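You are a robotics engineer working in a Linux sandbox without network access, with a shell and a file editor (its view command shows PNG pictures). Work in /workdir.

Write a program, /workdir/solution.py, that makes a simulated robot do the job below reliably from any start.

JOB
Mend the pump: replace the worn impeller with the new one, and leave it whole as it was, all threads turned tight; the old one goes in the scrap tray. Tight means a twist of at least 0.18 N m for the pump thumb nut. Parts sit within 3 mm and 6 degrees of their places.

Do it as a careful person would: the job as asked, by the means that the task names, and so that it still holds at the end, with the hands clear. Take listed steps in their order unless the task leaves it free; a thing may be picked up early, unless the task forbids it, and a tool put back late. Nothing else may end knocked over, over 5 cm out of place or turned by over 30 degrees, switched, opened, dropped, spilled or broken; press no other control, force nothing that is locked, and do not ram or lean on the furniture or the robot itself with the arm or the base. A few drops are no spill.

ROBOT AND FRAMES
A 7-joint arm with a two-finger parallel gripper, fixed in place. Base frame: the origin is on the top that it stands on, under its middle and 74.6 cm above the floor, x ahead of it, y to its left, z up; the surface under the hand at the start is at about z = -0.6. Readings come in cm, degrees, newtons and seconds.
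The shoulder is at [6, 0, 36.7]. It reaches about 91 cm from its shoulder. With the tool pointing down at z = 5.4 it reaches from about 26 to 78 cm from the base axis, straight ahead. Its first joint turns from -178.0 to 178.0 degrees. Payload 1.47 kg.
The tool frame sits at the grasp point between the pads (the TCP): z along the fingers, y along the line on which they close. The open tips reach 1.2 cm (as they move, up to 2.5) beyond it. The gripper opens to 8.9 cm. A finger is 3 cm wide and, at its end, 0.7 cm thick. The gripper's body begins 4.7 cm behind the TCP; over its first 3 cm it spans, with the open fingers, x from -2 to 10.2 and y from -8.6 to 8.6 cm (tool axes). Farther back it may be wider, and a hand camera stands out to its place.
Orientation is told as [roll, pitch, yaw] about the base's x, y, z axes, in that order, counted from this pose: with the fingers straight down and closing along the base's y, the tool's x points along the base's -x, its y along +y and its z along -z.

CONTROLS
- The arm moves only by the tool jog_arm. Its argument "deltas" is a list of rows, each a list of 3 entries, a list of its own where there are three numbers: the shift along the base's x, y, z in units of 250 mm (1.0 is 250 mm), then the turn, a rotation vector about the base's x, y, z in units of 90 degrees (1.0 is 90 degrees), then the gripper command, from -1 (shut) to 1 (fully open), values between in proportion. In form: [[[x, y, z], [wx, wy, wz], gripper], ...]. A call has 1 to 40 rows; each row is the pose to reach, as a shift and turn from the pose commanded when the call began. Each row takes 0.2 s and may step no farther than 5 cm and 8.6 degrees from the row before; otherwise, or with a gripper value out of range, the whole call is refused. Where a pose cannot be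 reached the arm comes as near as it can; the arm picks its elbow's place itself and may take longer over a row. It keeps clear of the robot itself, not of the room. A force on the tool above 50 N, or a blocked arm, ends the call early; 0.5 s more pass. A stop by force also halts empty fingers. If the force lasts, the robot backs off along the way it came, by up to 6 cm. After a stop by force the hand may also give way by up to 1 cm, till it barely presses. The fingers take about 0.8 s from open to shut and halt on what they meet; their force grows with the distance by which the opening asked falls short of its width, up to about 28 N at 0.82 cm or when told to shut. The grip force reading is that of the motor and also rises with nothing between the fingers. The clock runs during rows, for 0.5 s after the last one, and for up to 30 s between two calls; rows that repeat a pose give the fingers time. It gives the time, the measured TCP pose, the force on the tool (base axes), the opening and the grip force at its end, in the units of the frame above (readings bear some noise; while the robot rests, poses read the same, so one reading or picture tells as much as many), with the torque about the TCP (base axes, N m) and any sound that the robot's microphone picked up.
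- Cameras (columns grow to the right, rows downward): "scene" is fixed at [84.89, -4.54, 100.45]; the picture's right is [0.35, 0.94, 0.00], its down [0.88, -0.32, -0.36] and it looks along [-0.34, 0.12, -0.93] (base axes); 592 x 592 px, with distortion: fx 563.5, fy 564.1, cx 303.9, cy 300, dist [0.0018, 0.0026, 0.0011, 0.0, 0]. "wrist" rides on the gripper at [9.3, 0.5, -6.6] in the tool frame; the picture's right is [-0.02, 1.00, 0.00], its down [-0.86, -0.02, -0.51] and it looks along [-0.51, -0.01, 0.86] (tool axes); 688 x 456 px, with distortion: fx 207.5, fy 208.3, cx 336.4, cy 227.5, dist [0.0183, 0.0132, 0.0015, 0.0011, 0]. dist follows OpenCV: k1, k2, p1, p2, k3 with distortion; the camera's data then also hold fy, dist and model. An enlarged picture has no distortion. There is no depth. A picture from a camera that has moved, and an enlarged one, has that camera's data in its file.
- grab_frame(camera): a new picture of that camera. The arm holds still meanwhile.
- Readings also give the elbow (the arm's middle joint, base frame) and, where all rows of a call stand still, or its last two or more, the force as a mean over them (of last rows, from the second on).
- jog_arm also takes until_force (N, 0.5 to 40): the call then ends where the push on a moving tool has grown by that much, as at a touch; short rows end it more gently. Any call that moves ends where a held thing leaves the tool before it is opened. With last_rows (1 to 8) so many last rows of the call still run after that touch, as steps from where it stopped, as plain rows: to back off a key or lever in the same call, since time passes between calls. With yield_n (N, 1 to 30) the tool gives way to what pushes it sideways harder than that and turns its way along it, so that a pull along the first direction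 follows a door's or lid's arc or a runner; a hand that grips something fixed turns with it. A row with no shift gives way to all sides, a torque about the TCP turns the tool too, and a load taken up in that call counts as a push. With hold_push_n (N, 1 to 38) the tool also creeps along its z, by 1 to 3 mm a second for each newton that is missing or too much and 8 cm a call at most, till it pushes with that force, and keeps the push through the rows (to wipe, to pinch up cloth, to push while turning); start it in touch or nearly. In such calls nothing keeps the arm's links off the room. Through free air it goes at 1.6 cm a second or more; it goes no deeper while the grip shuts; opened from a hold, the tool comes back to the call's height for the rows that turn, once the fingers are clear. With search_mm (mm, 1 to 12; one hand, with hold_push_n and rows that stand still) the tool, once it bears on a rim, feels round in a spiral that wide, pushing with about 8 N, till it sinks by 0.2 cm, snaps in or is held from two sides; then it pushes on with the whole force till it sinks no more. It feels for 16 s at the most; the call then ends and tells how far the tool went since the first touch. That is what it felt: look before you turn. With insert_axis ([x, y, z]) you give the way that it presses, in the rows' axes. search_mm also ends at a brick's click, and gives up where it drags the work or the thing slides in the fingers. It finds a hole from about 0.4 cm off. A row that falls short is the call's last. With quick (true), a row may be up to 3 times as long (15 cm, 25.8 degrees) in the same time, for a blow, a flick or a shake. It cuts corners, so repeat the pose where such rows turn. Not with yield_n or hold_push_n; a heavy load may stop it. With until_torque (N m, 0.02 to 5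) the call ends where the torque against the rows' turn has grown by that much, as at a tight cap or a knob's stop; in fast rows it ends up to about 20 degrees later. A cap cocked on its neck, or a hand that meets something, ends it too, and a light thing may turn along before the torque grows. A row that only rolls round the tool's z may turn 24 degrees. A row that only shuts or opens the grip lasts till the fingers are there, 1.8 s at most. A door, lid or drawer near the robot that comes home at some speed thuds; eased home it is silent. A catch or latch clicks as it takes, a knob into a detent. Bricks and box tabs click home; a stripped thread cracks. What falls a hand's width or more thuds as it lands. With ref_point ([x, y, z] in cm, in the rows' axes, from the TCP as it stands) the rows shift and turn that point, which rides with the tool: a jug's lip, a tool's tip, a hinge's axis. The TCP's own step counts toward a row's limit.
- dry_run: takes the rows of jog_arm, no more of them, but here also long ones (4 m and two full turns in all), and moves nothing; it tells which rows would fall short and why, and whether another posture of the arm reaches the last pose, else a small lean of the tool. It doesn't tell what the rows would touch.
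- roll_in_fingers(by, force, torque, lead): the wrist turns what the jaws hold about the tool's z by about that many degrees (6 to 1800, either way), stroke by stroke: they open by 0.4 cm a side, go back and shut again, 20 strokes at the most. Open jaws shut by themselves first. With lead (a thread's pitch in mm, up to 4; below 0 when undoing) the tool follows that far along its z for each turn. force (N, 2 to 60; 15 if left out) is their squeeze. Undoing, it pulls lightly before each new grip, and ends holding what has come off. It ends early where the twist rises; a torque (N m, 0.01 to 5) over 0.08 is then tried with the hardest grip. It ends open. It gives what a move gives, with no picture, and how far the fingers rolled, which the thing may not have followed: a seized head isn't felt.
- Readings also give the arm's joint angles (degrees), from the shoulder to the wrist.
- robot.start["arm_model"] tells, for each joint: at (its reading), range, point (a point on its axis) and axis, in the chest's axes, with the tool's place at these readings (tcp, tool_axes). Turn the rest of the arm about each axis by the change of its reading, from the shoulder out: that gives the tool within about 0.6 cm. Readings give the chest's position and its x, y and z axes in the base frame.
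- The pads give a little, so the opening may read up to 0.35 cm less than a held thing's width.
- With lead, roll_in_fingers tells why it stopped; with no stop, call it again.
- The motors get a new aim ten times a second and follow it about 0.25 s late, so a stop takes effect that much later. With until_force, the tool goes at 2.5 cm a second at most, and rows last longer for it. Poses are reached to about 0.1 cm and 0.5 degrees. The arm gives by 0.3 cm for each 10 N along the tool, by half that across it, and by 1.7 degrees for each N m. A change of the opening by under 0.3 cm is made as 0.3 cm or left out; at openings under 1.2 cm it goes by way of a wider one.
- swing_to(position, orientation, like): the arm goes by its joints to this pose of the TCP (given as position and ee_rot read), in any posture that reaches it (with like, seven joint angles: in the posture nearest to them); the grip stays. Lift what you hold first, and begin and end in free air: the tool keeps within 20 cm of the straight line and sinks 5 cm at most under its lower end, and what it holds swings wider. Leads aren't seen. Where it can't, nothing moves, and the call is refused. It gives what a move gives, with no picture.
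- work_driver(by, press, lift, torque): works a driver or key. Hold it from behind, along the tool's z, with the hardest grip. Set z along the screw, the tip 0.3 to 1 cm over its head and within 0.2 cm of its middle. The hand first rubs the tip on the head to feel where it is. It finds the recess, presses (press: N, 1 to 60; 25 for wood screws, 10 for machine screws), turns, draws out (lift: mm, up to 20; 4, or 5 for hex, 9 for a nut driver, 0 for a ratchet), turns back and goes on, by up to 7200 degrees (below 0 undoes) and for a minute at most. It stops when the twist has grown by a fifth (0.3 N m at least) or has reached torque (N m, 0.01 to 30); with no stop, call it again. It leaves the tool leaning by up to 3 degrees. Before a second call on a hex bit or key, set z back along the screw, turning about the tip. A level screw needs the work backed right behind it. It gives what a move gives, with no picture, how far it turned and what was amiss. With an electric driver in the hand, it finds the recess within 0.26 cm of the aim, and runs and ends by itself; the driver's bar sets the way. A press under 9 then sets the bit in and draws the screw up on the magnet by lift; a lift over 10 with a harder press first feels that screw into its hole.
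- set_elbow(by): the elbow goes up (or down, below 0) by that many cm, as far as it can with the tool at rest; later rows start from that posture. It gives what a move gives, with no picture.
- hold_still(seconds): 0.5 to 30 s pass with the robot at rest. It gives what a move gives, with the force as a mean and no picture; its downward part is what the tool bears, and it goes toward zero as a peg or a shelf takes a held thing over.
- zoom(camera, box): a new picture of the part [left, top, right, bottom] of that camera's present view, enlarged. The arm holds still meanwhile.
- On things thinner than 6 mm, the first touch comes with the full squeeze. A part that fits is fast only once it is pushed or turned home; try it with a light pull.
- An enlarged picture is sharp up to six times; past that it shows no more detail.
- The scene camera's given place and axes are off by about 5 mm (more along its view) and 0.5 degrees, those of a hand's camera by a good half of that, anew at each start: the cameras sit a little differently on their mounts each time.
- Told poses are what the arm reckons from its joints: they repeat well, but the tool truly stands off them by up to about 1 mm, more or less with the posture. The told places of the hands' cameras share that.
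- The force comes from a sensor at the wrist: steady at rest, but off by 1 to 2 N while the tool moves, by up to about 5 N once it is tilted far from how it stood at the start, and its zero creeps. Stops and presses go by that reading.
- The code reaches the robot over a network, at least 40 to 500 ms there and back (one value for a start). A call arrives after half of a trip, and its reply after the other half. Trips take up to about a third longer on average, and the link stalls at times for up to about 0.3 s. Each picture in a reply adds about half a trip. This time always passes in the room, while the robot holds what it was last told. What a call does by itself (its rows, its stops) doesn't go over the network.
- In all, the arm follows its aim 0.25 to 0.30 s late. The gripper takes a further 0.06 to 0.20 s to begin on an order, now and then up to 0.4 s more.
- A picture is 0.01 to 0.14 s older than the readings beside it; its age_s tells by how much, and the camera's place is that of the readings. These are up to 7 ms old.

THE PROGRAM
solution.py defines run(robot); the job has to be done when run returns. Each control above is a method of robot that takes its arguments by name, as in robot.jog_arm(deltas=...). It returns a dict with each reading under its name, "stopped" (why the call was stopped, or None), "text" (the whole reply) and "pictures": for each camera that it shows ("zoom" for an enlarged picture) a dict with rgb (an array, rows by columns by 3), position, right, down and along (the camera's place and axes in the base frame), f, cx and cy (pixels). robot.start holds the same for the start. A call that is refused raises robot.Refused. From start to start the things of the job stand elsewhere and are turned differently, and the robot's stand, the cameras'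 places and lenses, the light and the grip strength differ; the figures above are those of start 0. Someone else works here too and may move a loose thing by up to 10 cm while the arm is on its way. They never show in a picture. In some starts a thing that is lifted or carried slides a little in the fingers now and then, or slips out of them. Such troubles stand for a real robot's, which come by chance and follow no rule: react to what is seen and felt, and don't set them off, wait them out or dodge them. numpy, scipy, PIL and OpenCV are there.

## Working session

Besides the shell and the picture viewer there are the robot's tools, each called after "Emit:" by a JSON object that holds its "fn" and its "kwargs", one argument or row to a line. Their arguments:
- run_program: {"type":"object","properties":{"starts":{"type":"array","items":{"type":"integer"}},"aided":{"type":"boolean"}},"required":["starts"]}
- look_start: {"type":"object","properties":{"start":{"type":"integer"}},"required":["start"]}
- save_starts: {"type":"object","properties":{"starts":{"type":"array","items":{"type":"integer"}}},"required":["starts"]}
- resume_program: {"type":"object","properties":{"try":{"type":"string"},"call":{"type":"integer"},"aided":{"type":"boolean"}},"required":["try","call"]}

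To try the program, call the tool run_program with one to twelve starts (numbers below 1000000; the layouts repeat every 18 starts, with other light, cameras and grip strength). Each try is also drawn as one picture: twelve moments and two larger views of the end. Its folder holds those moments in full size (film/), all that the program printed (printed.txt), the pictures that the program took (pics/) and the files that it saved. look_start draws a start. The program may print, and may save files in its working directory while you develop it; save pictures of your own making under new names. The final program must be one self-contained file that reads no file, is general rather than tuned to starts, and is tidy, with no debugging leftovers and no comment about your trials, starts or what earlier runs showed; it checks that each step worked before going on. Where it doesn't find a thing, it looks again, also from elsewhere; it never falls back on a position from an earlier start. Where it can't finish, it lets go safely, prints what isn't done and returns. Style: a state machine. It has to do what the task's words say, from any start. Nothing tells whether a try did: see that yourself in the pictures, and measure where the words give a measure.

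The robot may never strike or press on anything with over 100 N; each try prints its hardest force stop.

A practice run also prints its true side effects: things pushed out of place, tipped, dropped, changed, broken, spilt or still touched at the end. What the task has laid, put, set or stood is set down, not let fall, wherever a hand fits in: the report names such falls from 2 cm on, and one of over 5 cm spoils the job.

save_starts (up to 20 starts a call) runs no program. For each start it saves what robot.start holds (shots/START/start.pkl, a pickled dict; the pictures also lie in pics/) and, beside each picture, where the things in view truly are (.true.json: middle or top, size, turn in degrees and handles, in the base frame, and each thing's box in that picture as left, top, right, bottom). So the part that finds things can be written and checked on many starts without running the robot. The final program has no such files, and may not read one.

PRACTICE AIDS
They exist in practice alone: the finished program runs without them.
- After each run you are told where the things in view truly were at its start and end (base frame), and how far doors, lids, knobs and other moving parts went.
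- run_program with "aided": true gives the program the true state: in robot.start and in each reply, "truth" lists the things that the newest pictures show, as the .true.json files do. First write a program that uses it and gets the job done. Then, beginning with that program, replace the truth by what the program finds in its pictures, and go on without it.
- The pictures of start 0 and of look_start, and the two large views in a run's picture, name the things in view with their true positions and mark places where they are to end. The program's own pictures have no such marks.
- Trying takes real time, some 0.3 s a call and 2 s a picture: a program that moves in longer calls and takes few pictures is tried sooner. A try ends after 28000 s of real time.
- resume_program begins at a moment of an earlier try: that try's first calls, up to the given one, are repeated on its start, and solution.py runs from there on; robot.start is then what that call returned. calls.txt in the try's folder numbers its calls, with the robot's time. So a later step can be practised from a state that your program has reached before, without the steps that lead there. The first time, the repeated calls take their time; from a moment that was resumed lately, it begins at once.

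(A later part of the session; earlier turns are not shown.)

```bash
cd /workdir && wc -l src/*.py dev/*.py dev/*.sh && ls
```

```text
    19 src/00_head.py
    40 src/05_shapes.py
   455 src/10_vision.py
   254 src/20_arm.py
   211 src/25_bench.py
   574 src/30_job.py
    97 dev/base.py
    15 dev/build.py
    13 dev/e1.py
    25 dev/e2.py
     7 dev/e3.py
    61 dev/e4.py
    39 dev/e5.py
     7 dev/e6.py
    15 dev/e7.py
    43 dev/hooks.py
    40 dev/juggle.py
    86 dev/lab.py
    11 dev/mont.py
     1 dev/p1.py
    26 dev/x1.py
    37 dev/x2.py
     3 dev/calls.sh
     3 dev/ev.sh
     3 dev/from.sh
     3 dev/sum.sh
  2088 total
dev
pics
runs
shots
solution.py
src
start0
tmp
```

```bash
cd /workdir && cat src/00_head.py src/05_shapes.py
```

```text
"""Replaces the worn impeller of the drain pump.

Things are found by fitting their outlines to the edges in the pictures. The class Job is the
state machine. Lengths are in cm, angles in degrees, forces in N and torques in N m.
"""
import copy
import itertools
from collections import Counter
from contextlib import suppress
from types import SimpleNamespace

import cv2
import numpy as np
from scipy.optimize import least_squares
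from scipy.spatial.transform import Rotation

SEEN = 0.42           # the share of a thing's edges that a picture has to show
SURE = 0.62           # and the share that leaves no doubt
PIXEL_MIDDLE = 0.5
# Nominal measures. The size factor that the pump's parts share is fitted from the pictures.
STUD_X, PIN_TOP, THREAD_PITCH = 6.72, 10.36, 0.1
IMPELLER_Z, CAP_Z, STRAINER_Z, RIM_Z, NUT_Z = 7.27, 9.40, 8.67, 9.16, 9.66
BOARD_HEIGHT, TRAY_FLOOR = 0.76, 0.4


def pin(x, radius, flat, low):
    return [Drum(radius, low, PIN_TOP - 0.2, at=(x, 0), edges="s"),
            Drum(flat, PIN_TOP - 0.2, PIN_TOP, at=(x, 0), edges="t")]


def placed(shape, x, z):
    return [solid.placed(x, z) for solid in shape.solids]


def flank(side):
    """An ear with its stud, and the room that the outlet pipe may take."""
    return [Slab(1.75, 1.06, 8.3, RIM_Z, at=(6.05 * side, 0), edges=""), *pin(STUD_X * side, 0.29, 0.19, RIM_Z),
            Slab(0.95, 1.9, 6.8, 8.7, at=(2.1 * side, 5.6 * side), edges="")]


BODY = Shape(Slab(7.68, 5.75, 0.0, 0.6, edges="t"), Slab(3.2, 3.2, 0.6, 6.6, edges=""),
             Drum(4.42, 6.6, 7.1, edges=""), Drum(4.4, 7.1, STRAINER_Z, 3.9, edges=""),
             Drum(3.93, 7.1, STRAINER_Z, 3.45, edges="th"), Drum(4.42, STRAINER_Z, RIM_Z, 3.93, edges="th"),
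             *pin(0, 0.39, 0.24, 7.1), *flank(1), *flank(-1))
ROUND_IMPELLER = Shape(Drum(2.88, 0.0, 0.27, 0.415, edges="tbh"), Drum(0.87, 0.27, 2.11, 0.415, edges="tsh"))
IMPELLER = Shape(*ROUND_IMPELLER.solids,
                 *(Slab(1.0, 0.105, 0.27, 0.93, yaw=a, at=1.75 * heading(a), edges="t") for a in range(0, 360, 60)))
SWEPT_IMPELLER = Shape(*ROUND_IMPELLER.solids, Drum(2.75, 0.27, 0.93, edges=""))
CAP = Shape(Drum(0.96, 0.0, 1.45, 0.415, edges="bsh"), Drum(0.885, 1.45, 1.59, edges="r"), Drum(0.7, 1.59, 1.66, edges=""))
STRAINER = Shape(Drum(3.8, 0.0, 0.29, edges="tb"), Drum(2.18, 0.29, 3.07, edges="r"))
ROUND_COVER = Shape(Drum(4.43, 0.0, 0.4, edges="t"), Drum(2.78, 0.4, 3.33), Drum(1.39, 3.33, 6.03, 1.035, edges="th"))
COVER = Shape(*ROUND_COVER.solids, Slab(7.8, 1.06, 0.0, 0.4),
              *(Drum(0.38, 0.39, 0.43, at=(x, 0), edges="t") for x in (STUD_X, -STUD_X)))
NUT = Shape(Drum(0.7, 0.0, 0.48, 0.31, edges="bsh"), Drum(1.32, 0.48, 1.73, 0.31))
TRAY = Shape(Slab(6.9, 5.4, 0.0, 2.9, wall=0.45, edges="t"))
SHUT_PUMP = Shape(*BODY.solids, *placed(COVER, 0, RIM_Z), *placed(NUT, STUD_X, NUT_Z), *placed(NUT, -STUD_X, NUT_Z))
# The nuts may sit short of tight, so they take no part in the calibration.
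SHUT_PUMP_BUT_NUTS = Shape(*BODY.solids, *placed(COVER, 0, RIM_Z),
                           *(Drum(1.4, NUT_Z, NUT_Z + 1.9, at=(x, 0), edges="") for x in (STUD_X, -STUD_X)))
```

```bash
cd /workdir && cat src/10_vision.py
```

```text
# ---------------------------------------------------------------- geometry

UP = np.array([0.0, 0.0, 1.0])


def wrap(angle, period=360.0):
    return (angle + period / 2) % period - period / 2


def turn(vector):
    """Rotation matrix of a rotation vector in degrees."""
    return Rotation.from_rotvec(vector, degrees=True).as_matrix()


def heading(angle):
    angle = np.radians(angle)
    return np.array([np.cos(angle), np.sin(angle), 0 * angle]).T


def azimuth(vector):
    return np.degrees(np.arctan2(vector[1], vector[0]))


def at_height(point, z):
    return np.array([point[0], point[1], z], float)


def apart(a, b):
    """Distance as seen from above."""
    return np.linalg.norm(np.asarray(a)[..., :2] - np.asarray(b)[..., :2], axis=-1)


def unit(vectors):
    return vectors / np.maximum(np.linalg.norm(vectors, axis=-1, keepdims=True), 1e-9)


class Pose:
    """Place, turn and size of a thing; score is the share of its edges that were seen."""

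    def __init__(self, at, rot=np.eye(3), size=1.0, score=0.0):
        self.at, self.rot, self.size, self.score = np.array(at, float), rot, size, score

    def world(self, points):
        return self.at + self.size * np.asarray(points, float) @ self.rot.T

    def local(self, points):
        return (points - self.at) @ self.rot / self.size

    def carry(self, inner):
        """The pose of something that is given in this pose's frame."""
        return Pose(self.world(inner.at), self.rot @ inner.rot, self.size * inner.size)

    def relative(self, outer):
        return Pose(self.local(outer.at), self.rot.T @ outer.rot, outer.size / self.size)

    def shifted(self, shift):
        return Pose(self.at + shift, self.rot, self.size)

    @property
    def yaw(self):
        return azimuth(self.rot[:, 0])

    @property
    def tilt(self):
        return np.degrees(np.arccos(np.clip(self.rot[2, 2], -1, 1)))


# ---------------------------------------------------------------- shapes

class Solid:
    """An upright prism. Its edges: t(op), b(ottom), s(ide), h(ole), r(ounded top)."""

    def __init__(self, low, high, at, edges):
        self.low, self.high, self.at, self.edges = low, high, at_height(at, 0), edges

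    def placed(self, x, z):
        solid = copy.copy(self)
        solid.low, solid.high, solid.at = self.low + z, self.high + z, self.at + [x, 0, 0]
        return solid

    def gap(self, x, y, z):
        return np.maximum(self.level_gap(x - self.at[0], y - self.at[1]), np.maximum(self.low - z, z - self.high))

    def contours(self, eye):
        """The edges that depend on where the eye is, as points, outward normals and tangents."""
        return ()


class Drum(Solid):
    """A cylinder, or with a bore a tube."""

    def __init__(self, radius, low, high, bore=0.0, at=(0, 0), edges="tbsh"):
        super().__init__(low, high, at, edges)
        self.radius, self.bore = radius, bore

    def level_gap(self, x, y):
        distance = np.sqrt(x * x + y * y)
        return np.maximum(distance - self.radius, self.bore - distance) if self.bore else distance - self.radius

    def outlines(self):
        for radius, sign in ((self.radius, 1), (self.bore, -1)):
            if radius and (sign > 0 or "h" in self.edges):
                out = heading(np.linspace(0, 360, int(14 + 12 * radius), endpoint=False))
                yield self.at + radius * out, sign * out

    def contours(self, eye):
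        facing = azimuth(eye - self.at)
        graze = np.degrees(np.arccos(self.radius / max(apart(eye, self.at), self.radius)))
        if "s" in self.edges and graze > 45:
            heights = np.arange(self.low + 0.15, self.high - 0.05, 0.3)[:, None]
            for out in (heading(facing + graze), heading(facing - graze)):
                yield self.at + self.radius * out + heights * UP, out + 0 * heights, UP + 0 * heights
        if "r" in self.edges:
            out = heading(facing + np.linspace(graze, 360 * (eye[2] > self.high) - graze, 16))
            yield self.at + self.radius * out + self.high * UP, out, np.cross(UP, out)


class Slab(Solid):
    """A level plate, or with a wall thickness a frame."""

    def __init__(self, half_x, half_y, low, high, wall=None, yaw=0.0, at=(0, 0), edges="tb"):
        super().__init__(low, high, at, edges)
        self.half, self.wall, self.yaw = np.array([half_x, half_y]), wall, yaw

    def level_gap(self, x, y):
        cos, sin, _ = heading(self.yaw)
        gap = np.maximum(abs(cos * x + sin * y) - self.half[0], abs(cos * y - sin * x) - self.half[1])
        return np.maximum(gap, -gap - self.wall) if self.wall else gap

    def outlines(self):
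        for inset, sign in ((0, 1), (self.wall, -1))[:2 if self.wall else 1]:
            half = self.half - inset
            for side in range(4):
                out, along = heading(self.yaw + 90 * side), heading(self.yaw + 90 * side + 90)
                length = half[1 - side % 2] - 0.3
                steps = np.linspace(-length, length, int(2 + 3 * length) * int(length > 0))[:, None]
                yield self.at + half[side % 2] * out + steps * along, sign * out + 0 * steps


class Shape:
    """A union of drums and slabs that knows which of its edges an eye can see."""

    RAY_STEPS = np.concatenate([np.geomspace(0.05, 1, 10), np.arange(1.25, 12, 0.3)])

    def __init__(self, *solids):
        self.solids, self.rims = solids, []
        for solid in solids:
            for name, z, inward in (("t", solid.high, -UP), ("b", solid.low, UP)):
                for points, out in solid.outlines() if name in solid.edges else ():
                    points = points + z * UP
                    bare = self.gap(points + 0.02 * (out + inward)) >= 0
                    self.rims.append((points[bare], out[bare], np.cross(UP, out[bare])))
        self.corners = np.concatenate([points + z * UP for solid in solids
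                                       for points, _ in solid.outlines() for z in (solid.low, solid.high)])
        self.height, self.radius = self.corners[:, 2].max(), apart(self.corners, (0, 0)).max()
        self.middle = UP * self.height / 2

    def gap(self, points):
        """About how far the points are from the shape; below zero inside it."""
        x, y, z = np.moveaxis(points, -1, 0).copy()
        return np.min([solid.gap(x, y, z) for solid in self.solids], axis=0)

    def edges(self, pose, view):
        """Points and tangents, in the base frame, of the edges that the view shows."""
        eye = pose.local(view.origin)
        contours = [contour for solid in self.solids for contour in solid.contours(eye)]
        points, out, tangents = (np.concatenate(part) for part in zip(*self.rims, *contours))
        steps = self.RAY_STEPS[self.RAY_STEPS < self.height + 2 * self.radius, None]
        rays = (points + 0.02 * out)[:, None] + unit(eye - points)[:, None] * steps
        seen = (self.gap(rays) >= 0).all(axis=1) & ~view.hides(pose.world(points))
        return pose.world(points[seen]), tangents[seen] @ pose.rot.T

    def resting(self, point, rot, size):
        """The pose, turned so, with the middle over the point and the lowest corner at its height."""
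        pose = Pose(np.zeros(3), rot, size)
        return pose.shifted(point - at_height(pose.world(self.middle), pose.world(self.corners)[:, 2].min()))


#SHAPES

# ---------------------------------------------------------------- vision

class View:
    """A picture with its camera. mount corrects the camera: a shift and a turn in its own axes."""

    def __init__(self, picture, mount=None, tool=None, opening=0.0):
        self.focal = np.array([picture["f"], picture.get("fy", picture["f"])], float)
        self.centre = np.array([picture["cx"], picture["cy"]], float) - PIXEL_MIDDLE
        rgb = np.ascontiguousarray(picture["rgb"])
        if picture.get("dist") is not None:
            matrix = np.diag([*self.focal, 1.0])
            matrix[:2, 2] = self.centre
            rgb = cv2.undistort(rgb, matrix, np.array(picture["dist"], float))
        self.rgb = rgb.astype(np.float32)
        self.tone = cv2.GaussianBlur(np.log(self.rgb + 25), (0, 0), 0.8)
        self.extent = np.array(rgb.shape[1::-1])
        self.told = (np.array(picture["position"], float),
                     np.array([picture[k] for k in ("right", "down", "along")], float))
        self.tool, self.opening, self.screens = tool, opening, []
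        self.correct(np.zeros(6) if mount is None else mount)

    def correct(self, mount):
        origin, axes = self.told
        self.mount = mount
        self.origin, self.axes = origin + mount[:3] @ axes, turn(mount[3:]) @ axes

    def project(self, points):
        seen = (points - self.origin) @ self.axes.T
        return self.centre + self.focal * seen[..., :2] / np.maximum(seen[..., 2:], 0.5)

    def pixels_per_cm(self, point):
        return self.focal[0] / max((point - self.origin) @ self.axes[2], 3.0)

    def shows(self, pixels, margin=3):
        return ((pixels > margin) & (pixels < self.extent - 1 - margin)).all(axis=-1)

    def hides(self, points):
        """Which points lie behind the fingers, or behind one of the screens (shape and pose)."""
        hidden = np.zeros(len(points), bool)
        if self.tool is None:
            return hidden
        eye, seen = self.tool.local(self.origin), self.tool.local(points)
        shares = np.clip((np.linspace(-1.7, 1.7, 9) - eye[0]) / np.minimum(seen[:, :1] - eye[0], -1e-3), 0, 1)
        x, y, z = np.moveaxis(eye + shares[..., None] * (seen - eye)[:, None], -1, 0)
        back, out = tip_length(self.opening) + 0.1 - z, abs(y) - self.opening / 2
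        hidden = ((back > 0) & (abs(x) < 1.71) & (out > -0.06) & (out < 0.9 + 0.45 * back)).any(axis=1)
        for shape, pose in self.screens:
            ranges = np.linalg.norm(points - self.origin, axis=1)[:, None]
            steps = np.linalg.norm(pose.world(shape.middle) - self.origin) + np.arange(-8, 8, 0.2)
            rays = self.origin + unit(points - self.origin)[:, None] * np.minimum(steps, ranges - 0.3)[..., None]
            hidden |= (shape.gap(pose.local(rays) * [0.97, 0.97, 1]) < 0).any(axis=1)
        return hidden


def sample(image, pixels):
    pixels = pixels.astype(np.float32)
    return cv2.remap(image, pixels[..., 0], pixels[..., 1], cv2.INTER_LINEAR,
                     borderMode=cv2.BORDER_REPLICATE)


def level_grid(middle, reach, step):
    ticks = step * np.arange(-int(reach / step), int(reach / step) + 1)
    x, y = np.meshgrid(ticks, ticks)
    return middle + np.dstack([x, y, 0 * x])


class Plan:
    """The directions of a picture's edges, whatever their contrast, laid on a level grid."""

    def __init__(self, view, middle, reach, step):
        self.view, self.middle, self.step = view, middle, step
        pixels = view.project(level_grid(middle, reach, step))
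        smooth = cv2.GaussianBlur(view.tone, (0, 0), 0.4 * step * view.pixels_per_cm(middle))
        plan = cv2.GaussianBlur(sample(smooth, pixels), (0, 0), 0.6)
        slope = (cv2.Scharr(plan, -1, 1, 0) + 1j * cv2.Scharr(plan, -1, 0, 1)) / 32
        power = (abs(slope) ** 2).mean(axis=2)
        floor = 0.5 * cv2.GaussianBlur(power, (0, 0), 2.5) + 0.012 ** 2
        self.field = ((slope ** 2).mean(axis=2) / (power + floor) * view.shows(pixels)).astype(np.complex64)

    def cells(self, points):
        eye = self.view.origin
        flat = eye + (points - eye) * (eye[2] - self.middle[2]) / np.maximum(eye[2] - points[:, 2:], 1.0)
        return (flat - self.middle)[:, :2] / self.step + len(self.field) // 2

    def agreement(self, shape, pose, half):
        """How well the shape's edges agree with the picture's, for shifts of up to half cells."""
        points, tangents = shape.edges(pose, self.view)
        cells = self.cells(points)
        weights = -(unit(self.cells(points + 0.05 * tangents) - cells) @ [1, -1j]) ** 2
        total = np.zeros((2 * half + 1,) * 2, np.complex64)
        for (u, v), weight in zip(np.rint(cells).astype(int).tolist(), weights.astype(np.complex64)):
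            if half <= min(u, v) and max(u, v) < len(self.field) - half:
                total += self.field[v - half:v + half + 1, u - half:u + half + 1] * weight
        return total.real / max(len(points), 20)


def search(views, shape, guesses, reach, step, count=1):
    """Slides each guessed pose sideways by up to reach and gives the best matches that differ."""
    middle = guesses[0].world(shape.middle)
    plans = [Plan(view, middle, reach + 1.3 * shape.radius + 0.6 * shape.height + 3, step) for view in views]
    tiles = int(np.ceil(reach / max(0.14 * (views[0].origin[2] - middle[2]), 2.0)))
    half = int(np.ceil((int(reach / step) + 0.5) / tiles - 0.5))
    offsets = (np.arange(tiles) - (tiles - 1) / 2) * (2 * half + 1) * step
    found, best = [], []
    for guess, dx, dy in itertools.product(guesses, offsets, offsets):
        pose = guess.shifted([dx, dy, 0])
        scores = np.mean([plan.agreement(shape, pose, half) for plan in plans], axis=0)
        for _ in range(min(count, 2)):
            v, u = np.unravel_index(scores.argmax(), scores.shape)
            found.append(pose.shifted([(u - half) * step, (v - half) * step, 0]))
            found[-1].score = float(scores[v, u])
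            cv2.circle(scores, (int(u), int(v)), int(1.5 / step), -1.0, -1)
    for pose in sorted(found, key=lambda p: -p.score):
        if len(best) < count and all(apart(pose.at, other.at) > 1.5 or pose.relative(other).tilt > 35 for other in best):
            best.append(pose)
    return best


def match_edges(view, shape, pose, window):
    """Pairs the shape's edge points with edges of the picture that lie within window (cm)."""
    points, tangents = shape.edges(pose, view)
    inside = view.shows(view.project(points), 6)
    points, tangents = points[inside], tangents[inside]
    if not len(points):
        return None
    pixels = view.project(points)
    along = unit(view.project(points + 0.05 * tangents) - pixels)
    across = along[:, ::-1] * [1, -1]
    density = view.pixels_per_cm(points.mean(axis=0))
    width = max(window * density, 1.8)
    offsets = np.arange(-np.ceil(width) - 2, np.ceil(width) + 2.1, 0.5)
    line = pixels[:, None] + across[:, None] * offsets[:, None]
    spread = np.clip(0.035 * density, 0.5, 2.5)
    behind, here, ahead = (sample(view.tone, line + k * spread * along[:, None]) for k in (-1, 0, 1))
    profile = (behind + here + ahead) / 3
    slope = np.sqrt(((profile[:, 4:] - profile[:, :-4]) ** 2).mean(axis=2)) / 2
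    skew = np.sqrt(((ahead - behind)[:, 3:-3] ** 2).mean(axis=2)) / (2 * spread)
    left, mid, right, offsets = slope[:, :-2], slope[:, 1:-1], slope[:, 2:], offsets[3:-3]
    peak = (mid >= left) & (mid > right) & (mid > 0.014) & (skew < 0.5 * mid + 0.004)
    merit = peak * np.sqrt(np.minimum(mid, 0.1)) * np.exp(-(offsets / width) ** 2)
    pick = np.arange(len(points)), merit.argmax(axis=1)
    bend = np.minimum(left[pick] - 2 * mid[pick] + right[pick], -1e-6)
    shift = offsets[pick[1]] + 0.25 * (left[pick] - right[pick]) / bend
    good = merit[pick] > 0
    return SimpleNamespace(
        view=view, points=pose.local(points[good]), across=across[good], tried=len(points),
        pixels=(pixels + shift[:, None] * across)[good], noise=max(0.5, 0.014 * density),
        weight=np.sqrt(np.minimum(mid[pick][good] / 0.05, 1)))


def misfit(match, pose):
    error = match.view.project(pose.world(match.points)) - match.pixels
    return (error * match.across).sum(axis=1) / match.noise


def slack(xy=0.0, z=0.0, tilt=0.0, yaw=0.0, size=0.0, mount=(0.0, 0.0)):
    """How far each unknown of a fit is expected to be off; zero holds it fixed."""
    return np.array([xy, xy, z, tilt, tilt, yaw, size] + [mount[0]] * 3 + [mount[1]] * 3)


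def solve(matches, shape, guess, freedom, start=None):
    """Least squares on matched edges. Gives the pose and the values of the unknowns."""
    free = freedom > 0

    def apply(values):
        change = np.zeros(len(freedom))
        change[free] = values * freedom[free]
        for match in matches if free[7] else ():
            match.view.correct(change[7:])
        rot, size = guess.rot @ turn(change[3:6]), guess.size * (1 + change[6])
        return Pose(guess.world(shape.middle) + change[:3] - size * rot @ shape.middle, rot, size)

    def residuals(values):
        pose = apply(values)
        errors = np.concatenate([misfit(match, pose) for match in matches])
        softened = np.sign(errors) * 2 * np.sqrt(np.log1p(errors ** 2 / 4))
        return np.concatenate([softened * np.concatenate([m.weight for m in matches]), values])

    values = least_squares(residuals, np.zeros(free.sum()) if start is None else start,
                           method="lm", max_nfev=300, xtol=1e-4, ftol=1e-5).x
    return apply(values), values


def refine(views, shape, guess, freedom, windows=(0.2, 0.1, 0.05)):
    """Fits the shape to the edges of the pictures, in ever narrower windows."""
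    pose, values = guess, None
    for window in windows:
        matches = [m for m in (match_edges(view, shape, pose, window) for view in views) if m]
        if sum(len(m.points) for m in matches) < 8:
            return guess.shifted(0)
        pose, values = solve(matches, shape, guess, freedom, values)
    hits = sum((m.weight * (abs(misfit(m, pose)) < 2)).sum() for m in matches)
    pose.score = hits / max(sum(m.tried for m in matches), 16 * len(views))
    return pose


def spot(views, shape, guesses, reach, freedom, count=1):
    """Search and fit in one: the matches within reach of the guesses, the best first."""
    step = max(0.07, reach / 150, 1 / views[0].pixels_per_cm(guesses[0].at))
    fits = []
    for rough in search(views, shape, guesses, reach, step, count):
        fit = refine(views, shape, rough, freedom, (max(0.15, 1.5 * step), 0.1, 0.05))
        fit.score = (fit.score + min(1.3 * rough.score, 1)) / 2 if count > 1 else fit.score
        fits.append(fit)
    return sorted(fits, key=lambda pose: -pose.score)


def best_of(poses):
    return max(poses, key=lambda pose: pose.score)


def spun(pose, angles):
    """The pose turned about its own axis by each of the angles."""
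    return [Pose(pose.at, pose.rot @ turn(UP * angle), pose.size) for angle in angles]


def tilted(tilts, spacing):
    """Turns that tip an upright thing by each of the tilts to all sides, about spacing apart."""
    counts = [max(round(360 * np.sin(np.radians(tilt)) / spacing), 1) for tilt in tilts]
    return [turn(UP * 360 * k / count) @ turn([0, tilt, 0]) for tilt, count in zip(tilts, counts) for k in range(count)]


def calibrate(views, guess):
    """Finds the shut pump's pose and size together with the error of the hand camera's mount."""
    matches = []
    guesses = [pose.shifted(UP * z) for pose in spun(guess, (-2, 0, 2)) for z in (-1.6, -0.8, 0, 0.8, 1.6)]
    for view in views:
        rough = search([view], SHUT_PUMP, guesses, 2.0, 0.1)[0]
        pose = refine([view], SHUT_PUMP, rough, slack(xy=0.5, z=1, tilt=0.5, yaw=3), (0.3, 0.2, 0.1, 0.05))
        if pose.score > SEEN:
            matches.append(match_edges(view, SHUT_PUMP, pose, 0.05))
            matches[-1].noise *= 5
    if len(matches) < len(views):
        return guess.shifted(0), views[0].mount
    freedom = slack(xy=2, z=0.4, yaw=3, size=0.05, mount=(0.3, 0.4))
    pose, _ = solve(matches, SHUT_PUMP, guess, freedom)
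    pose = refine(views, SHUT_PUMP_BUT_NUTS, pose, freedom, (0.1, 0.05, 0.04))
    return pose, views[0].mount


class TableMap:
    """How far each place around the pump is from anything that is not bare table top."""

    STEP, REACH = 0.25, 56

    def __init__(self, view, pump, known):
        """known lists the place and radius of each thing whose height is known."""
        self.middle = pump.at
        grid = level_grid(pump.at, self.REACH, self.STEP)
        pixels = view.project(grid)
        plan = sample(cv2.medianBlur(view.rgb.astype(np.uint8), 5), pixels)
        tone = cv2.GaussianBlur(np.log(plan.astype(np.float32) + 12), (0, 0), 1.0)
        hue = np.diff(tone, axis=2) * [1.5, 1.0]
        distance = apart(grid, pump.at)
        around = (distance > 11) & (distance < 22) & view.shows(pixels)
        strange = np.linalg.norm(hue - np.median(hue[around], axis=0), axis=2) > 0.3
        steps = np.sqrt(sum(np.gradient(np.dstack([0.4 * tone, hue]), axis=k) ** 2 for k in (0, 1)).sum(axis=2))
        taken = (strange | (steps > 0.06) | ~view.shows(pixels)).astype(np.uint8)
        _, patches, sizes, _ = cv2.connectedComponentsWithStats(taken)
        taken[sizes[patches, cv2.CC_STAT_AREA] < 40] = 0
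        _, regions = cv2.connectedComponents(1 - cv2.dilate(taken, np.ones((3, 3), np.uint8)))
        share = np.bincount(regions[around], minlength=regions.max() + 1) / around.sum()
        bare = ((regions > 0) & (share[regions] > 0.08)).astype(np.uint8)
        bare = cv2.morphologyEx(bare, cv2.MORPH_CLOSE, np.ones((7, 7), np.uint8))
        familiar = bare | np.any([apart(grid, at) < radius for at, radius in known], axis=0)
        self.maps = [cv2.distanceTransform(mask, cv2.DIST_L2, 5) * self.STEP for mask in (bare, familiar)]

    def room(self, points, layer=0):
        cells = (points[..., :2] - self.middle[:2] + self.REACH) / self.STEP
        return sample(self.maps[layer], cells.reshape(1, -1, 2)).reshape(points.shape[:-1])

    def headroom(self, points):
        """How far the points are, as seen from above, from things of unknown height."""
        return self.room(points, layer=1)
```

```bash
cd /workdir && cat src/20_arm.py src/25_bench.py
```

```text
# ---------------------------------------------------------------- arm

POINTING_DOWN = np.diag([-1.0, 1.0, -1.0])
SHOULDER = np.array([6.0, 0.0, 36.7])
STAND = Shape(Slab(13.7, 22.0, 0.0, 10.2))
WIDE_OPEN = 8.9
FINGER_HALF_WIDTH = 1.5
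PLAY = 0.8                      # by how much the open fingers are wider than the thing between them
STANDOFF = 6.0                  # from how far the tool goes at a thing along its own axis
GIVE, SIDE_GIVE = 0.035, 0.025  # cm for each N on the tool
# Balls that cover the hand behind the fingers: middle in the tool frame, and radius.
HAND = np.array([[9.3, 0, -7.5, 2.7], [5, 0, -7.3, 2.6], *([0, y, -7.3, 2.6] for y in (-6, -2, 2, 6)),
                 [0, -2.5, -12, 4], [0, 2.5, -12, 4], [0, 0, -18, 4.5], [0, 0, -24.7, 5.5]])


class Trouble(Exception):
    """A step did not work out."""


class Slipped(Trouble):
    """The held part has left the fingers."""


def tip_length(opening):
    """How far the fingertips, which swing on links, reach beyond the TCP."""
    return np.sqrt(5.5 ** 2 - (opening / 2 - 0.9) ** 2) - 3.004


def finger_room(width, play=PLAY):
    """Points, in the tool frame, that fill the room the fingers need to take a thing so wide."""
    x, side, back, share = np.meshgrid(np.linspace(-FINGER_HALF_WIDTH, FINGER_HALF_WIDTH, 9), (-1, 1),
                                       (0, 0.4, 0.8, 1.3, 2, 3, 4, 5), (0, 0.5, 1))
    y = side * (width / 2 + 0.15 + share * (play / 2 + 0.55 + 0.1 * back ** 2))
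    return np.stack([x, y, tip_length(width) - back], axis=-1).reshape(-1, 3)


def bearing(point):
    return azimuth(point - SHOULDER)


def stance(at, yaw, lean=0.0):
    """A tool pose that points down but for a lean about the line on which the fingers close."""
    return Pose(at, turn(UP * yaw) @ turn([0, lean, 0]) @ POINTING_DOWN)


def rolled(at, angle=0.0):
    """The upright tool pose with the last joint at this angle from the middle of its range."""
    return stance(at, bearing(at) + 180 + angle)


def roll(tool):
    return wrap(azimuth(tool.rot[:, 1]) + 90 - bearing(tool.at))


def backed(tool, distance=STANDOFF):
    return tool.shifted(-distance * tool.rot[:, 2])


def wrist(tool):
    along, outward = tool.rot[:, 2], heading(bearing(tool.at))
    return tool.at - 24.7 * along - 7.6 * unit(outward - along * (outward @ along))


def hand_balls(tool):
    return np.array([*tool.world(HAND[:, :3]), wrist(tool)]), np.array([*HAND[:, 3], 6.5])


def reachable(tool):
    return 15.5 < np.linalg.norm(wrist(tool) - SHOULDER) < 63.5 and abs(roll(tool)) < 155


def within_reach(point):
    """The nearest point over which the upright tool can roll freely."""
    return at_height(SHOULDER + np.clip(apart(point, SHOULDER), 27, 66) * heading(bearing(point)), point[2])


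def turn_between(start, end):
    return Rotation.from_matrix(end @ start.T).as_rotvec(degrees=True)


def line(start, end, pace, turning=7.0):
    """The poses, one for each row, of a straight move that keeps the last joint within its range."""
    spin = bearing(end.at) + roll(end) - bearing(start.at) - roll(start)
    tip = turn_between(start.rot, turn(-UP * spin) @ end.rot)
    rows = max(np.linalg.norm(end.at - start.at) / pace, np.linalg.norm([spin, *tip]) / turning, 1)
    return [Pose(start.at + t * (end.at - start.at), turn(UP * t * spin) @ turn(t * tip) @ start.rot)
            for t in np.linspace(0, 1, int(np.ceil(rows - 1e-6)) + 1)[1:]]


class Arm:
    """Moves, grips and feels. tool is the measured pose, aim the one that the robot was told."""

    def __init__(self, robot):
        self.robot = robot
        self.read(robot.start)
        self.aim, self.asked, self.idle, self.holding = self.tool, self.opening, self.force, False

    def read(self, reply):
        rot = Rotation.from_euler("xyz", reply["ee_rot"], degrees=True).as_matrix()
        self.tool = Pose(reply["position"], rot @ POINTING_DOWN)
        self.force, self.joints = np.array(reply["wrist_force"], float), reply["joint angles"]
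        self.twist, self.opening = reply["ft_torque"][2], reply["gripper_width"]
        dev_reply(self, reply)  #DEV
        return reply["stopped"]

    @property
    def load(self):
        """The force on the tool, less what the sensor last read in free air."""
        return self.force - self.idle

    @property
    def contorted(self):
        """Whether the posture has used up some of the last joint's range."""
        return abs(self.joints[6] + roll(self.tool)) > 25

    def rows(self, poses):
        rows, last = [], np.zeros(3)
        for pose in poses:
            vector = turn_between(self.aim.rot, pose.rot)
            if np.linalg.norm(vector - last) > 180:
                vector *= 1 - 360 / np.linalg.norm(vector)
            last = vector
            rows.append([((pose.at - self.aim.at) / 25).tolist(), (vector / 90).tolist(),
                         float(min(2 * self.asked / WIDE_OPEN - 1, 1))])
        return rows

    def send(self, poses, **stops):
        reply = self.robot.jog_arm(deltas=self.rows(poses), **stops)
        stopped, short = self.read(reply), "out of reach" in reply["text"]
        self.aim = self.tool if stopped or short else poses[-1]
        if short and not stopped and np.linalg.norm(self.tool.at - poses[-1].at) > 0.3:
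            raise Trouble("the arm does not reach that far")
        return stopped

    def follow(self, poses, **stops):
        """Runs through the poses. Gives the reason if the robot stopped on the way."""
        opening, stopped = self.opening, None
        while poses and not stopped:
            stopped, poses = self.send(poses[:40], **stops), poses[40:]
        if self.holding and self.opening < opening - 0.3:
            self.send([self.aim] * 4)
        if self.holding and self.opening < 0.5:
            self.holding = False
            raise Slipped("it slipped out of the fingers")
        return stopped

    def move(self, *goals):
        """Goes through free air by way of the goals."""
        pace = 2.0 if self.holding else 3.5
        poses = [pose for start, end in zip((self.aim, *goals), goals) for pose in (*line(start, end, pace), end)]
        stopped = self.follow(poses)
        error = self.tool.at - goals[-1].at
        if stopped or np.linalg.norm(error) > 1.0:
            self.aim = self.tool
            raise Trouble(f"the arm did not get to {goals[-1].at.round(1)}")
        self.aim = Pose(self.aim.at + error / 2, turn(turn_between(self.aim.rot, self.tool.rot) / 2) @ self.aim.rot)
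        self.idle = self.force

    def settle(self, goal):
        """Goes to the goal as exactly as the play of the joints allows."""
        for _ in range(3):
            self.move(goal)
            if apart(self.tool.world(UP * 3), goal.world(UP * 3)) < 0.07:
                return

    def rise(self, z):
        if self.tool.at[2] < z - 0.5:
            self.move(Pose(at_height(self.aim.at, z), self.aim.rot))

    def route(self, goal, z):
        """The corners of the way up to the height z and across to over the goal."""
        ends = [self.aim, goal] if self.aim.at[2] < z - 0.5 else [goal]
        return [Pose(at_height(pose.at, max(pose.at[2], z)), pose.rot) for pose in ends]

    def travel(self, goal, z):
        """Goes up to the height z and across, and feels its way down to the goal."""
        self.move(*self.route(goal, z))
        if goal.at[2] < z - 0.5 and self.feel(goal.at[2]):
            raise Trouble("something is in the hand's way")

    def can_travel(self, goal, z):
        """Asks the robot whether it gets to the goal, from above and at last along the tool."""
        goals = [*self.route(backed(goal), z), backed(goal), goal]
        poses = [pose for start, end in zip((self.aim, *goals), goals) for pose in line(start, end, 8, 20)]
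        return "fall short" not in self.robot.dry_run(deltas=self.rows(poses))["text"]

    def swing(self, at):
        """Goes by the joints to the posture with the elbow up and the last joint in the middle."""
        self.read(self.robot.swing_to(position=at.tolist(), orientation=[0, 0, float(wrap(bearing(at) + 180))],
                                      like=[float(bearing(at)), -10, 0, 120, 0, 65, 0]))
        self.aim = rolled(at)

    def give_way(self):
        """The sideways shift that takes the side load off the tool."""
        return SIDE_GIVE * at_height(self.load, 0)

    def strain(self, rise, force):
        """Goes up or down in small steps, giving way to the side. Tells whether the force held it back."""
        sign, start = np.sign(rise), self.tool.at[2]
        for _ in range(25):
            missing = force + sign * self.load[2]
            if missing <= 0:
                return True
            if sign * (self.tool.at[2] - start) >= abs(rise):
                return False
            step = UP * sign * np.clip(GIVE * missing + 0.05, 0.1, 0.35) + self.give_way()
            self.follow([self.aim.shifted(step / 2), self.aim.shifted(step)])
        raise Trouble("the arm does not follow")

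    def feel(self, z, force=3.0, pace=0.5, way=UP):
        """Goes along the way to the height z. Tells whether something held the tool back with the force."""
        sign, bearing_on, start = np.sign(z - self.tool.at[2]), False, self.aim

        def on_way(height):
            return start.shifted(way * (height - start.at[2]) / way[2])

        while sign * (z - self.tool.at[2]) > 0:
            if not bearing_on:
                stopped = self.follow(line(start, on_way(z), pace), until_force=5)
                self.aim = on_way(self.aim.at[2])
                if not stopped and -sign * self.load[2] < 2:
                    break
            if self.strain(sign * 0.25, force):
                return True
            bearing_on, start = -sign * self.load[2] > 2, self.aim
        return False

    def ease(self):
        """Takes the load off the tool."""
        self.follow(line(self.aim, Pose(self.tool.at, self.aim.rot), 0.4))

    def spin(self, angle, lead=0.0, turning=22.5, **stops):
        """Rolls the tool by the angle, anticlockwise from above, and rises by lead for each turn."""
        start = self.aim.shifted(self.give_way())
        angles = np.linspace(0, angle, int(np.ceil(abs(angle) / turning)) + 1)
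        return self.follow([Pose(start.at + UP * lead * a / 360, turn(-a * start.rot[:, 2]) @ start.rot)
                            for a in angles], **stops)

    def open(self, opening):
        self.asked, self.holding = opening, False
        self.follow([self.aim])

    def grip(self, width, leeway=0.35):
        """Shuts the fingers on something that has to be about so wide."""
        self.open(0.0)
        self.holding = self.opening > 1 and abs(self.opening - width) < leeway
        if not self.holding:
            raise Trouble("the fingers did not get hold of it")

    def release(self):
        if not self.asked:
            self.open(self.opening + PLAY + 0.15)


# ---------------------------------------------------------------- parts and bench

ON_PUMP, IN_HAND, LOOSE, LOST, IN_TRAY = "on the pump", "in the hand", "lying loose", "not located", "in the tray"
SCREWED, PRESSED, LAID = "screwed", "pressed", "laid"
LEANS = np.arange(-30, 56, 5)  # at which the hand stays clear of the table
SHIFTED = 12                   # how far from a place a thing is looked for in one go


class Part:
    """A part of the pump, its seat there, and where it is now."""

    name = shape = fixing = seat_height = None
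    waists = ()      # where the fingers can take it, as width, lower and upper end; the usual one first
    tip = None       # how high over its foot the fingertips are in the usual grip
    side = 90        # its tilt when it lies on its side
    steady = None    # the tilt from which it settles back on its foot
    symmetry = None  # the turn after which it looks the same; None if it is round
    grips = 15       # the turn from one usual grip to the next
    righting = 200   # the drawback of each further move that it takes to stand it up

    def __init__(self, x=0.0, place=ON_PUMP):
        self.seat, self.place, self.pose = Pose([x, 0, self.seat_height]), place, None
        self.width = self.waists[0][0]
        self.askew = min(4.0, np.degrees(0.2 / self.shape.radius))  # the tilt with which it may be put in
        self.leaving = place == ON_PUMP  # it has yet to come off the pump
        self.fast = False                # it has been fitted and checked
        self.doubtful = False            # it may not be the right way up
        self.easy_strokes = 0            # for a nut, the strokes that are known to run free

    @property
    def core(self):
        """What of its shape looks the same however it is spun."""
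        return self.shape

    @property
    def hull(self):
        """The room that it takes up."""
        return self.shape

    @property
    def middle(self):
        return self.pose.world(self.shape.middle)

    def freedom(self, **others):
        return slack(yaw=4 if self.symmetry else 0, **others)

    def usual_grasps(self):
        at = self.pose.world(UP * self.tip) + UP * tip_length(self.width * self.pose.size)
        return [stance(at, self.pose.yaw + turned) for turned in range(0, 360, self.grips)]

    def landings(self, hold, opening):
        """For each of the LEANS, the drawback of setting the part down when it is held so."""
        ups = np.array([np.sin(np.radians(LEANS)), 0 * LEANS, -np.cos(np.radians(LEANS))])
        fingertip = tip_length(opening) * ups[2] - FINGER_HALF_WIDTH * abs(ups[0])
        drops = np.maximum((hold.world(self.shape.corners) @ ups).min(axis=0) - fingertip, 0)
        off = abs(np.degrees(np.arccos(np.clip(hold.rot[:, 2] @ ups, -1, 1))) - [[0], [self.side], [180]])
        moves = np.where(off < [[self.steady], [15], [15]], [[0], [1], [2]], 3)
        return (off + self.righting * moves).min(axis=0) + 20 * drops + 25 * drops ** 2 + 0.3 * abs(LEANS)


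class Nut(Part):
    name, shape, fixing, seat_height = "thumb nut", NUT, SCREWED, NUT_Z
    waists, tip, steady = [(2.62, 0.48, 1.73)], 0.6, 17


class Cover(Part):
    name, shape, core, fixing, seat_height = "cover", COVER, ROUND_COVER, LAID, RIM_Z
    waists, tip, side, steady = [(5.56, 0.4, 3.33), (2.78, 3.33, 6.03)], 1.1, 118, 45
    symmetry = grips = 180


class Strainer(Part):
    name, shape, fixing, seat_height = "strainer", STRAINER, LAID, STRAINER_Z
    waists, tip, side, steady = [(4.45, 0.29, 3.07), (7.6, 0.0, 0.29)], 1.1, 120, 50


class Cap(Part):
    name, shape, fixing, seat_height = "shaft cap", CAP, PRESSED, CAP_Z
    waists, tip, steady = [(1.93, 0.0, 1.45)], 0.3, 27


class Impeller(Part):
    core, hull, fixing, seat_height = ROUND_IMPELLER, SWEPT_IMPELLER, PRESSED, IMPELLER_Z
    waists, tip, side, steady = [(1.75, 0.93, 2.11), (5.76, 0.0, 0.27)], 1.12, 148, 70


class WornImpeller(Impeller):
    name, shape, righting = "worn impeller", ROUND_IMPELLER, 0


class NewImpeller(Impeller):
    name, shape, symmetry = "new impeller", IMPELLER, 60


class Bench:
    """Knows what stands where, and what room that leaves for the hand and the part being worked on."""

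    def __init__(self, parts, pump, tray, table):
        self.parts, self.pump, self.tray, self.table = parts, pump, tray, table
        self.bad_spots = []

    @property
    def floor(self):
        return self.pump.at[2]

    def pump_shape(self, kind="shape"):
        fitted = [placed(getattr(part, kind), *part.seat.at[::2]) for part in self.parts if part.place == ON_PUMP]
        return Shape(*BODY.solids, *itertools.chain(*fitted))

    def gap_from(self, part):
        """A function that tells how far points are from all known things but the part."""
        things = [(self.pump_shape("hull"), self.pump), (TRAY, self.tray), (STAND, Pose(np.zeros(3)))]
        things += [(other.hull, other.pose) for other in self.parts
                   if other is not part and other.place in (LOOSE, IN_TRAY)]
        return lambda points: np.min([shape.gap(pose.local(points)) for shape, pose in things], axis=0)

    def risks(self, part, tools):
        """For each tool pose, the drawback of having the hand there; infinite where it does not fit."""
        balls, radii = (np.array(column) for column in zip(*map(hand_balls, tools)))
        gap = self.gap_from(part)
        gaps = np.minimum(np.minimum(gap(balls), gap(balls + 3 * UP)), balls[..., 2] - self.floor)
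        clearances = (gaps - radii).min(axis=1)
        doubts = np.maximum(radii + 1 - self.table.headroom(balls), 0).sum(axis=1)
        return [abs(roll(tool)) / 40 + 8 * max(2.2 - clearance, 0) + 2 * doubt
                if clearance > 0.3 and reachable(tool) else np.inf
                for tool, clearance, doubt in zip(tools, clearances, doubts)]

    def free_spots(self, part, elbow_room):
        """The best few places for the part on the bare table: roomy, within easy reach and near the pump."""
        spots, gap = level_grid(self.pump.at, 36, 1.0).reshape(-1, 3), self.gap_from(part)
        limits = [self.table.room(spots) + 1, gap(spots + 0.3 * UP), *(apart(spots, bad) - 3 for bad in self.bad_spots)]
        room = np.min(limits, axis=0) - part.shape.radius
        stretch, distance = abs(apart(spots, SHOULDER) - 46), apart(spots, self.pump.at)
        costs = distance + 0.3 * stretch + 3 * np.maximum(elbow_room - room, 0)
        costs[(room < 2.5) | (stretch > 18) | (distance < 16)] = np.inf
        best = []
        while len(best) < 3 and np.isfinite(costs).any():
            best.append(spots[costs.argmin()])
            costs[apart(spots, best[-1]) < 10] = np.inf
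        return best

    def set_downs(self, part, hold, opening, spots):
        """The ways, as drawback and tool pose, to set the held part down on one of the spots."""
        drawbacks, options = part.landings(hold, opening), []
        for (rank, at), choice in itertools.product(enumerate(spots), np.argsort(drawbacks)[:9]):
            tools = [stance(at, yaw, LEANS[choice]) for yaw in range(0, 360, 15)]
            tools = [tool.shifted(part.shape.resting(at, tool.carry(hold).rot, hold.size).at - tool.world(hold.at))
                     for tool in tools]
            risks = np.array(self.risks(part, tools))
            if drawbacks[choice] > part.righting > 0:
                # It will have to be turned further, so the hand needs room to lean both ways.
                across = 90 * (abs(hold.rot[1, 2]) > 0.7)
                for lean in LEANS[[0, -1]]:
                    risks += self.risks(part, [stance(at + 3 * UP, yaw + across, lean) for yaw in range(0, 360, 15)])
            options += [(drawbacks[choice] + 4 * rank + risk, tool) for risk, tool in zip(risks, tools)]
        return options

    def grasps(self, part, play=PLAY):
        """The ways, as drawback, tool pose and width, to pick the part up however it lies."""
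        pose, gap, options = part.pose, self.gap_from(part), []
        axis, small = pose.rot[:, 2], part.shape.radius < FINGER_HALF_WIDTH
        turns = itertools.product(range(0, 360, 15), (-30, -20, -10, 0, 10, 20, 35, 45, 55))
        tools = [backed(stance(part.middle, azimuth(axis) + turned, lean), 2.2) for turned, lean in turns]
        for (tool, risk), (width, low, high) in itertools.product(zip(tools, self.risks(part, tools)), part.waists):
            along = min(abs(tool.rot[:, 1] @ axis), 1.0)
            skew = np.degrees(np.arcsin(along))
            if risk == np.inf or (skew > 25 and not small):
                continue
            if skew > 45:
                low, high = 0.0, part.shape.height
            span = (width * np.sqrt(1 - along ** 2) + (high - low) * along) * pose.size
            waist, fingers = pose.world(np.linspace(low, high, 7)[:, None] * UP), finger_room(span, play)
            for drawback, grasp in sorted(self.bites(part, tool, waist, span), key=lambda bite: bite[0]):
                points = grasp.world(fingers)
                way_in = np.concatenate([backed(grasp).world(fingers[::4]) + UP * z for z in (0, 3)])
                if part.hull.gap(pose.local(points)).min() > 0.05 and gap(points).min() > play / 4 - 0.1 and gap(way_in).min() > 0.3:
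                    drawback += 1.5 * min(skew, 90 - skew) + 0.3 * (180 - tool.tilt) + 10 * (width != part.width)
                    options.append((drawback + risk, grasp, span))
                    break
        return options

    def bites(self, part, tool, waist, span):
        """The tool slid in the plane of its pads so that they cover enough of the waist, with the drawbacks."""
        tip = tip_length(span)
        for aside, depth in itertools.product(np.linspace(-1.35, 1.35, 19), (-0.2, 0.0, 0.2, 0.4, 0.65, 0.9)):
            grasp = Pose(waist[len(waist) // 2] + tool.rot @ [aside, 0, depth - tip], tool.rot)
            x, _, z = grasp.local(waist).T
            cover = np.clip(np.minimum(tip - z, FINGER_HALF_WIDTH - abs(x)), 0, 0.5).mean()
            lowest = grasp.world(UP * tip)[2] - FINGER_HALF_WIDTH * abs(tool.rot[2, 0])
            if cover > 0.06 and lowest > self.floor + 0.1:
                yield 1.5 / cover ** 2 + 3 * abs(aside) + part.landings(grasp.relative(part.pose), span).min(), grasp

    def tiles(self, point):
        """Places on the table from which to look for a thing that was last at the point, nearest first."""
        grid = level_grid(at_height(point, self.floor), 40, 1.5 * SHIFTED).reshape(-1, 3)
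        grid = grid[(apart(grid, self.pump.at) < 45) & (apart(grid, SHOULDER) < 85) & (grid[:, 0] > 10)]
        return sorted(grid, key=lambda tile: apart(tile, point) + 0.2 * apart(tile, self.pump.at))

    def in_tray(self, part):
        middle = self.tray.local(part.middle)
        return (abs(middle - TRAY.middle) < [*TRAY.solids[0].half - 2, 1.0]).all()

    def mistaken(self, part, pose):
        """Whether a match for the part is really another part, or sunk in the pump or the table."""
        corners = pose.world(part.shape.corners)
        others = [(self.pump.carry(other.seat) if other.place == ON_PUMP else other.pose).world(other.shape.middle)
                  for other in self.parts if other.place != LOST and other.shape.radius > part.shape.radius - 0.5]
        return (any(np.linalg.norm(pose.world(part.shape.middle) - other) < 1.2 for other in others)
                or min(BODY.gap(self.pump.local(corners)).min(), corners[:, 2].min() - self.floor) < -0.45)
```

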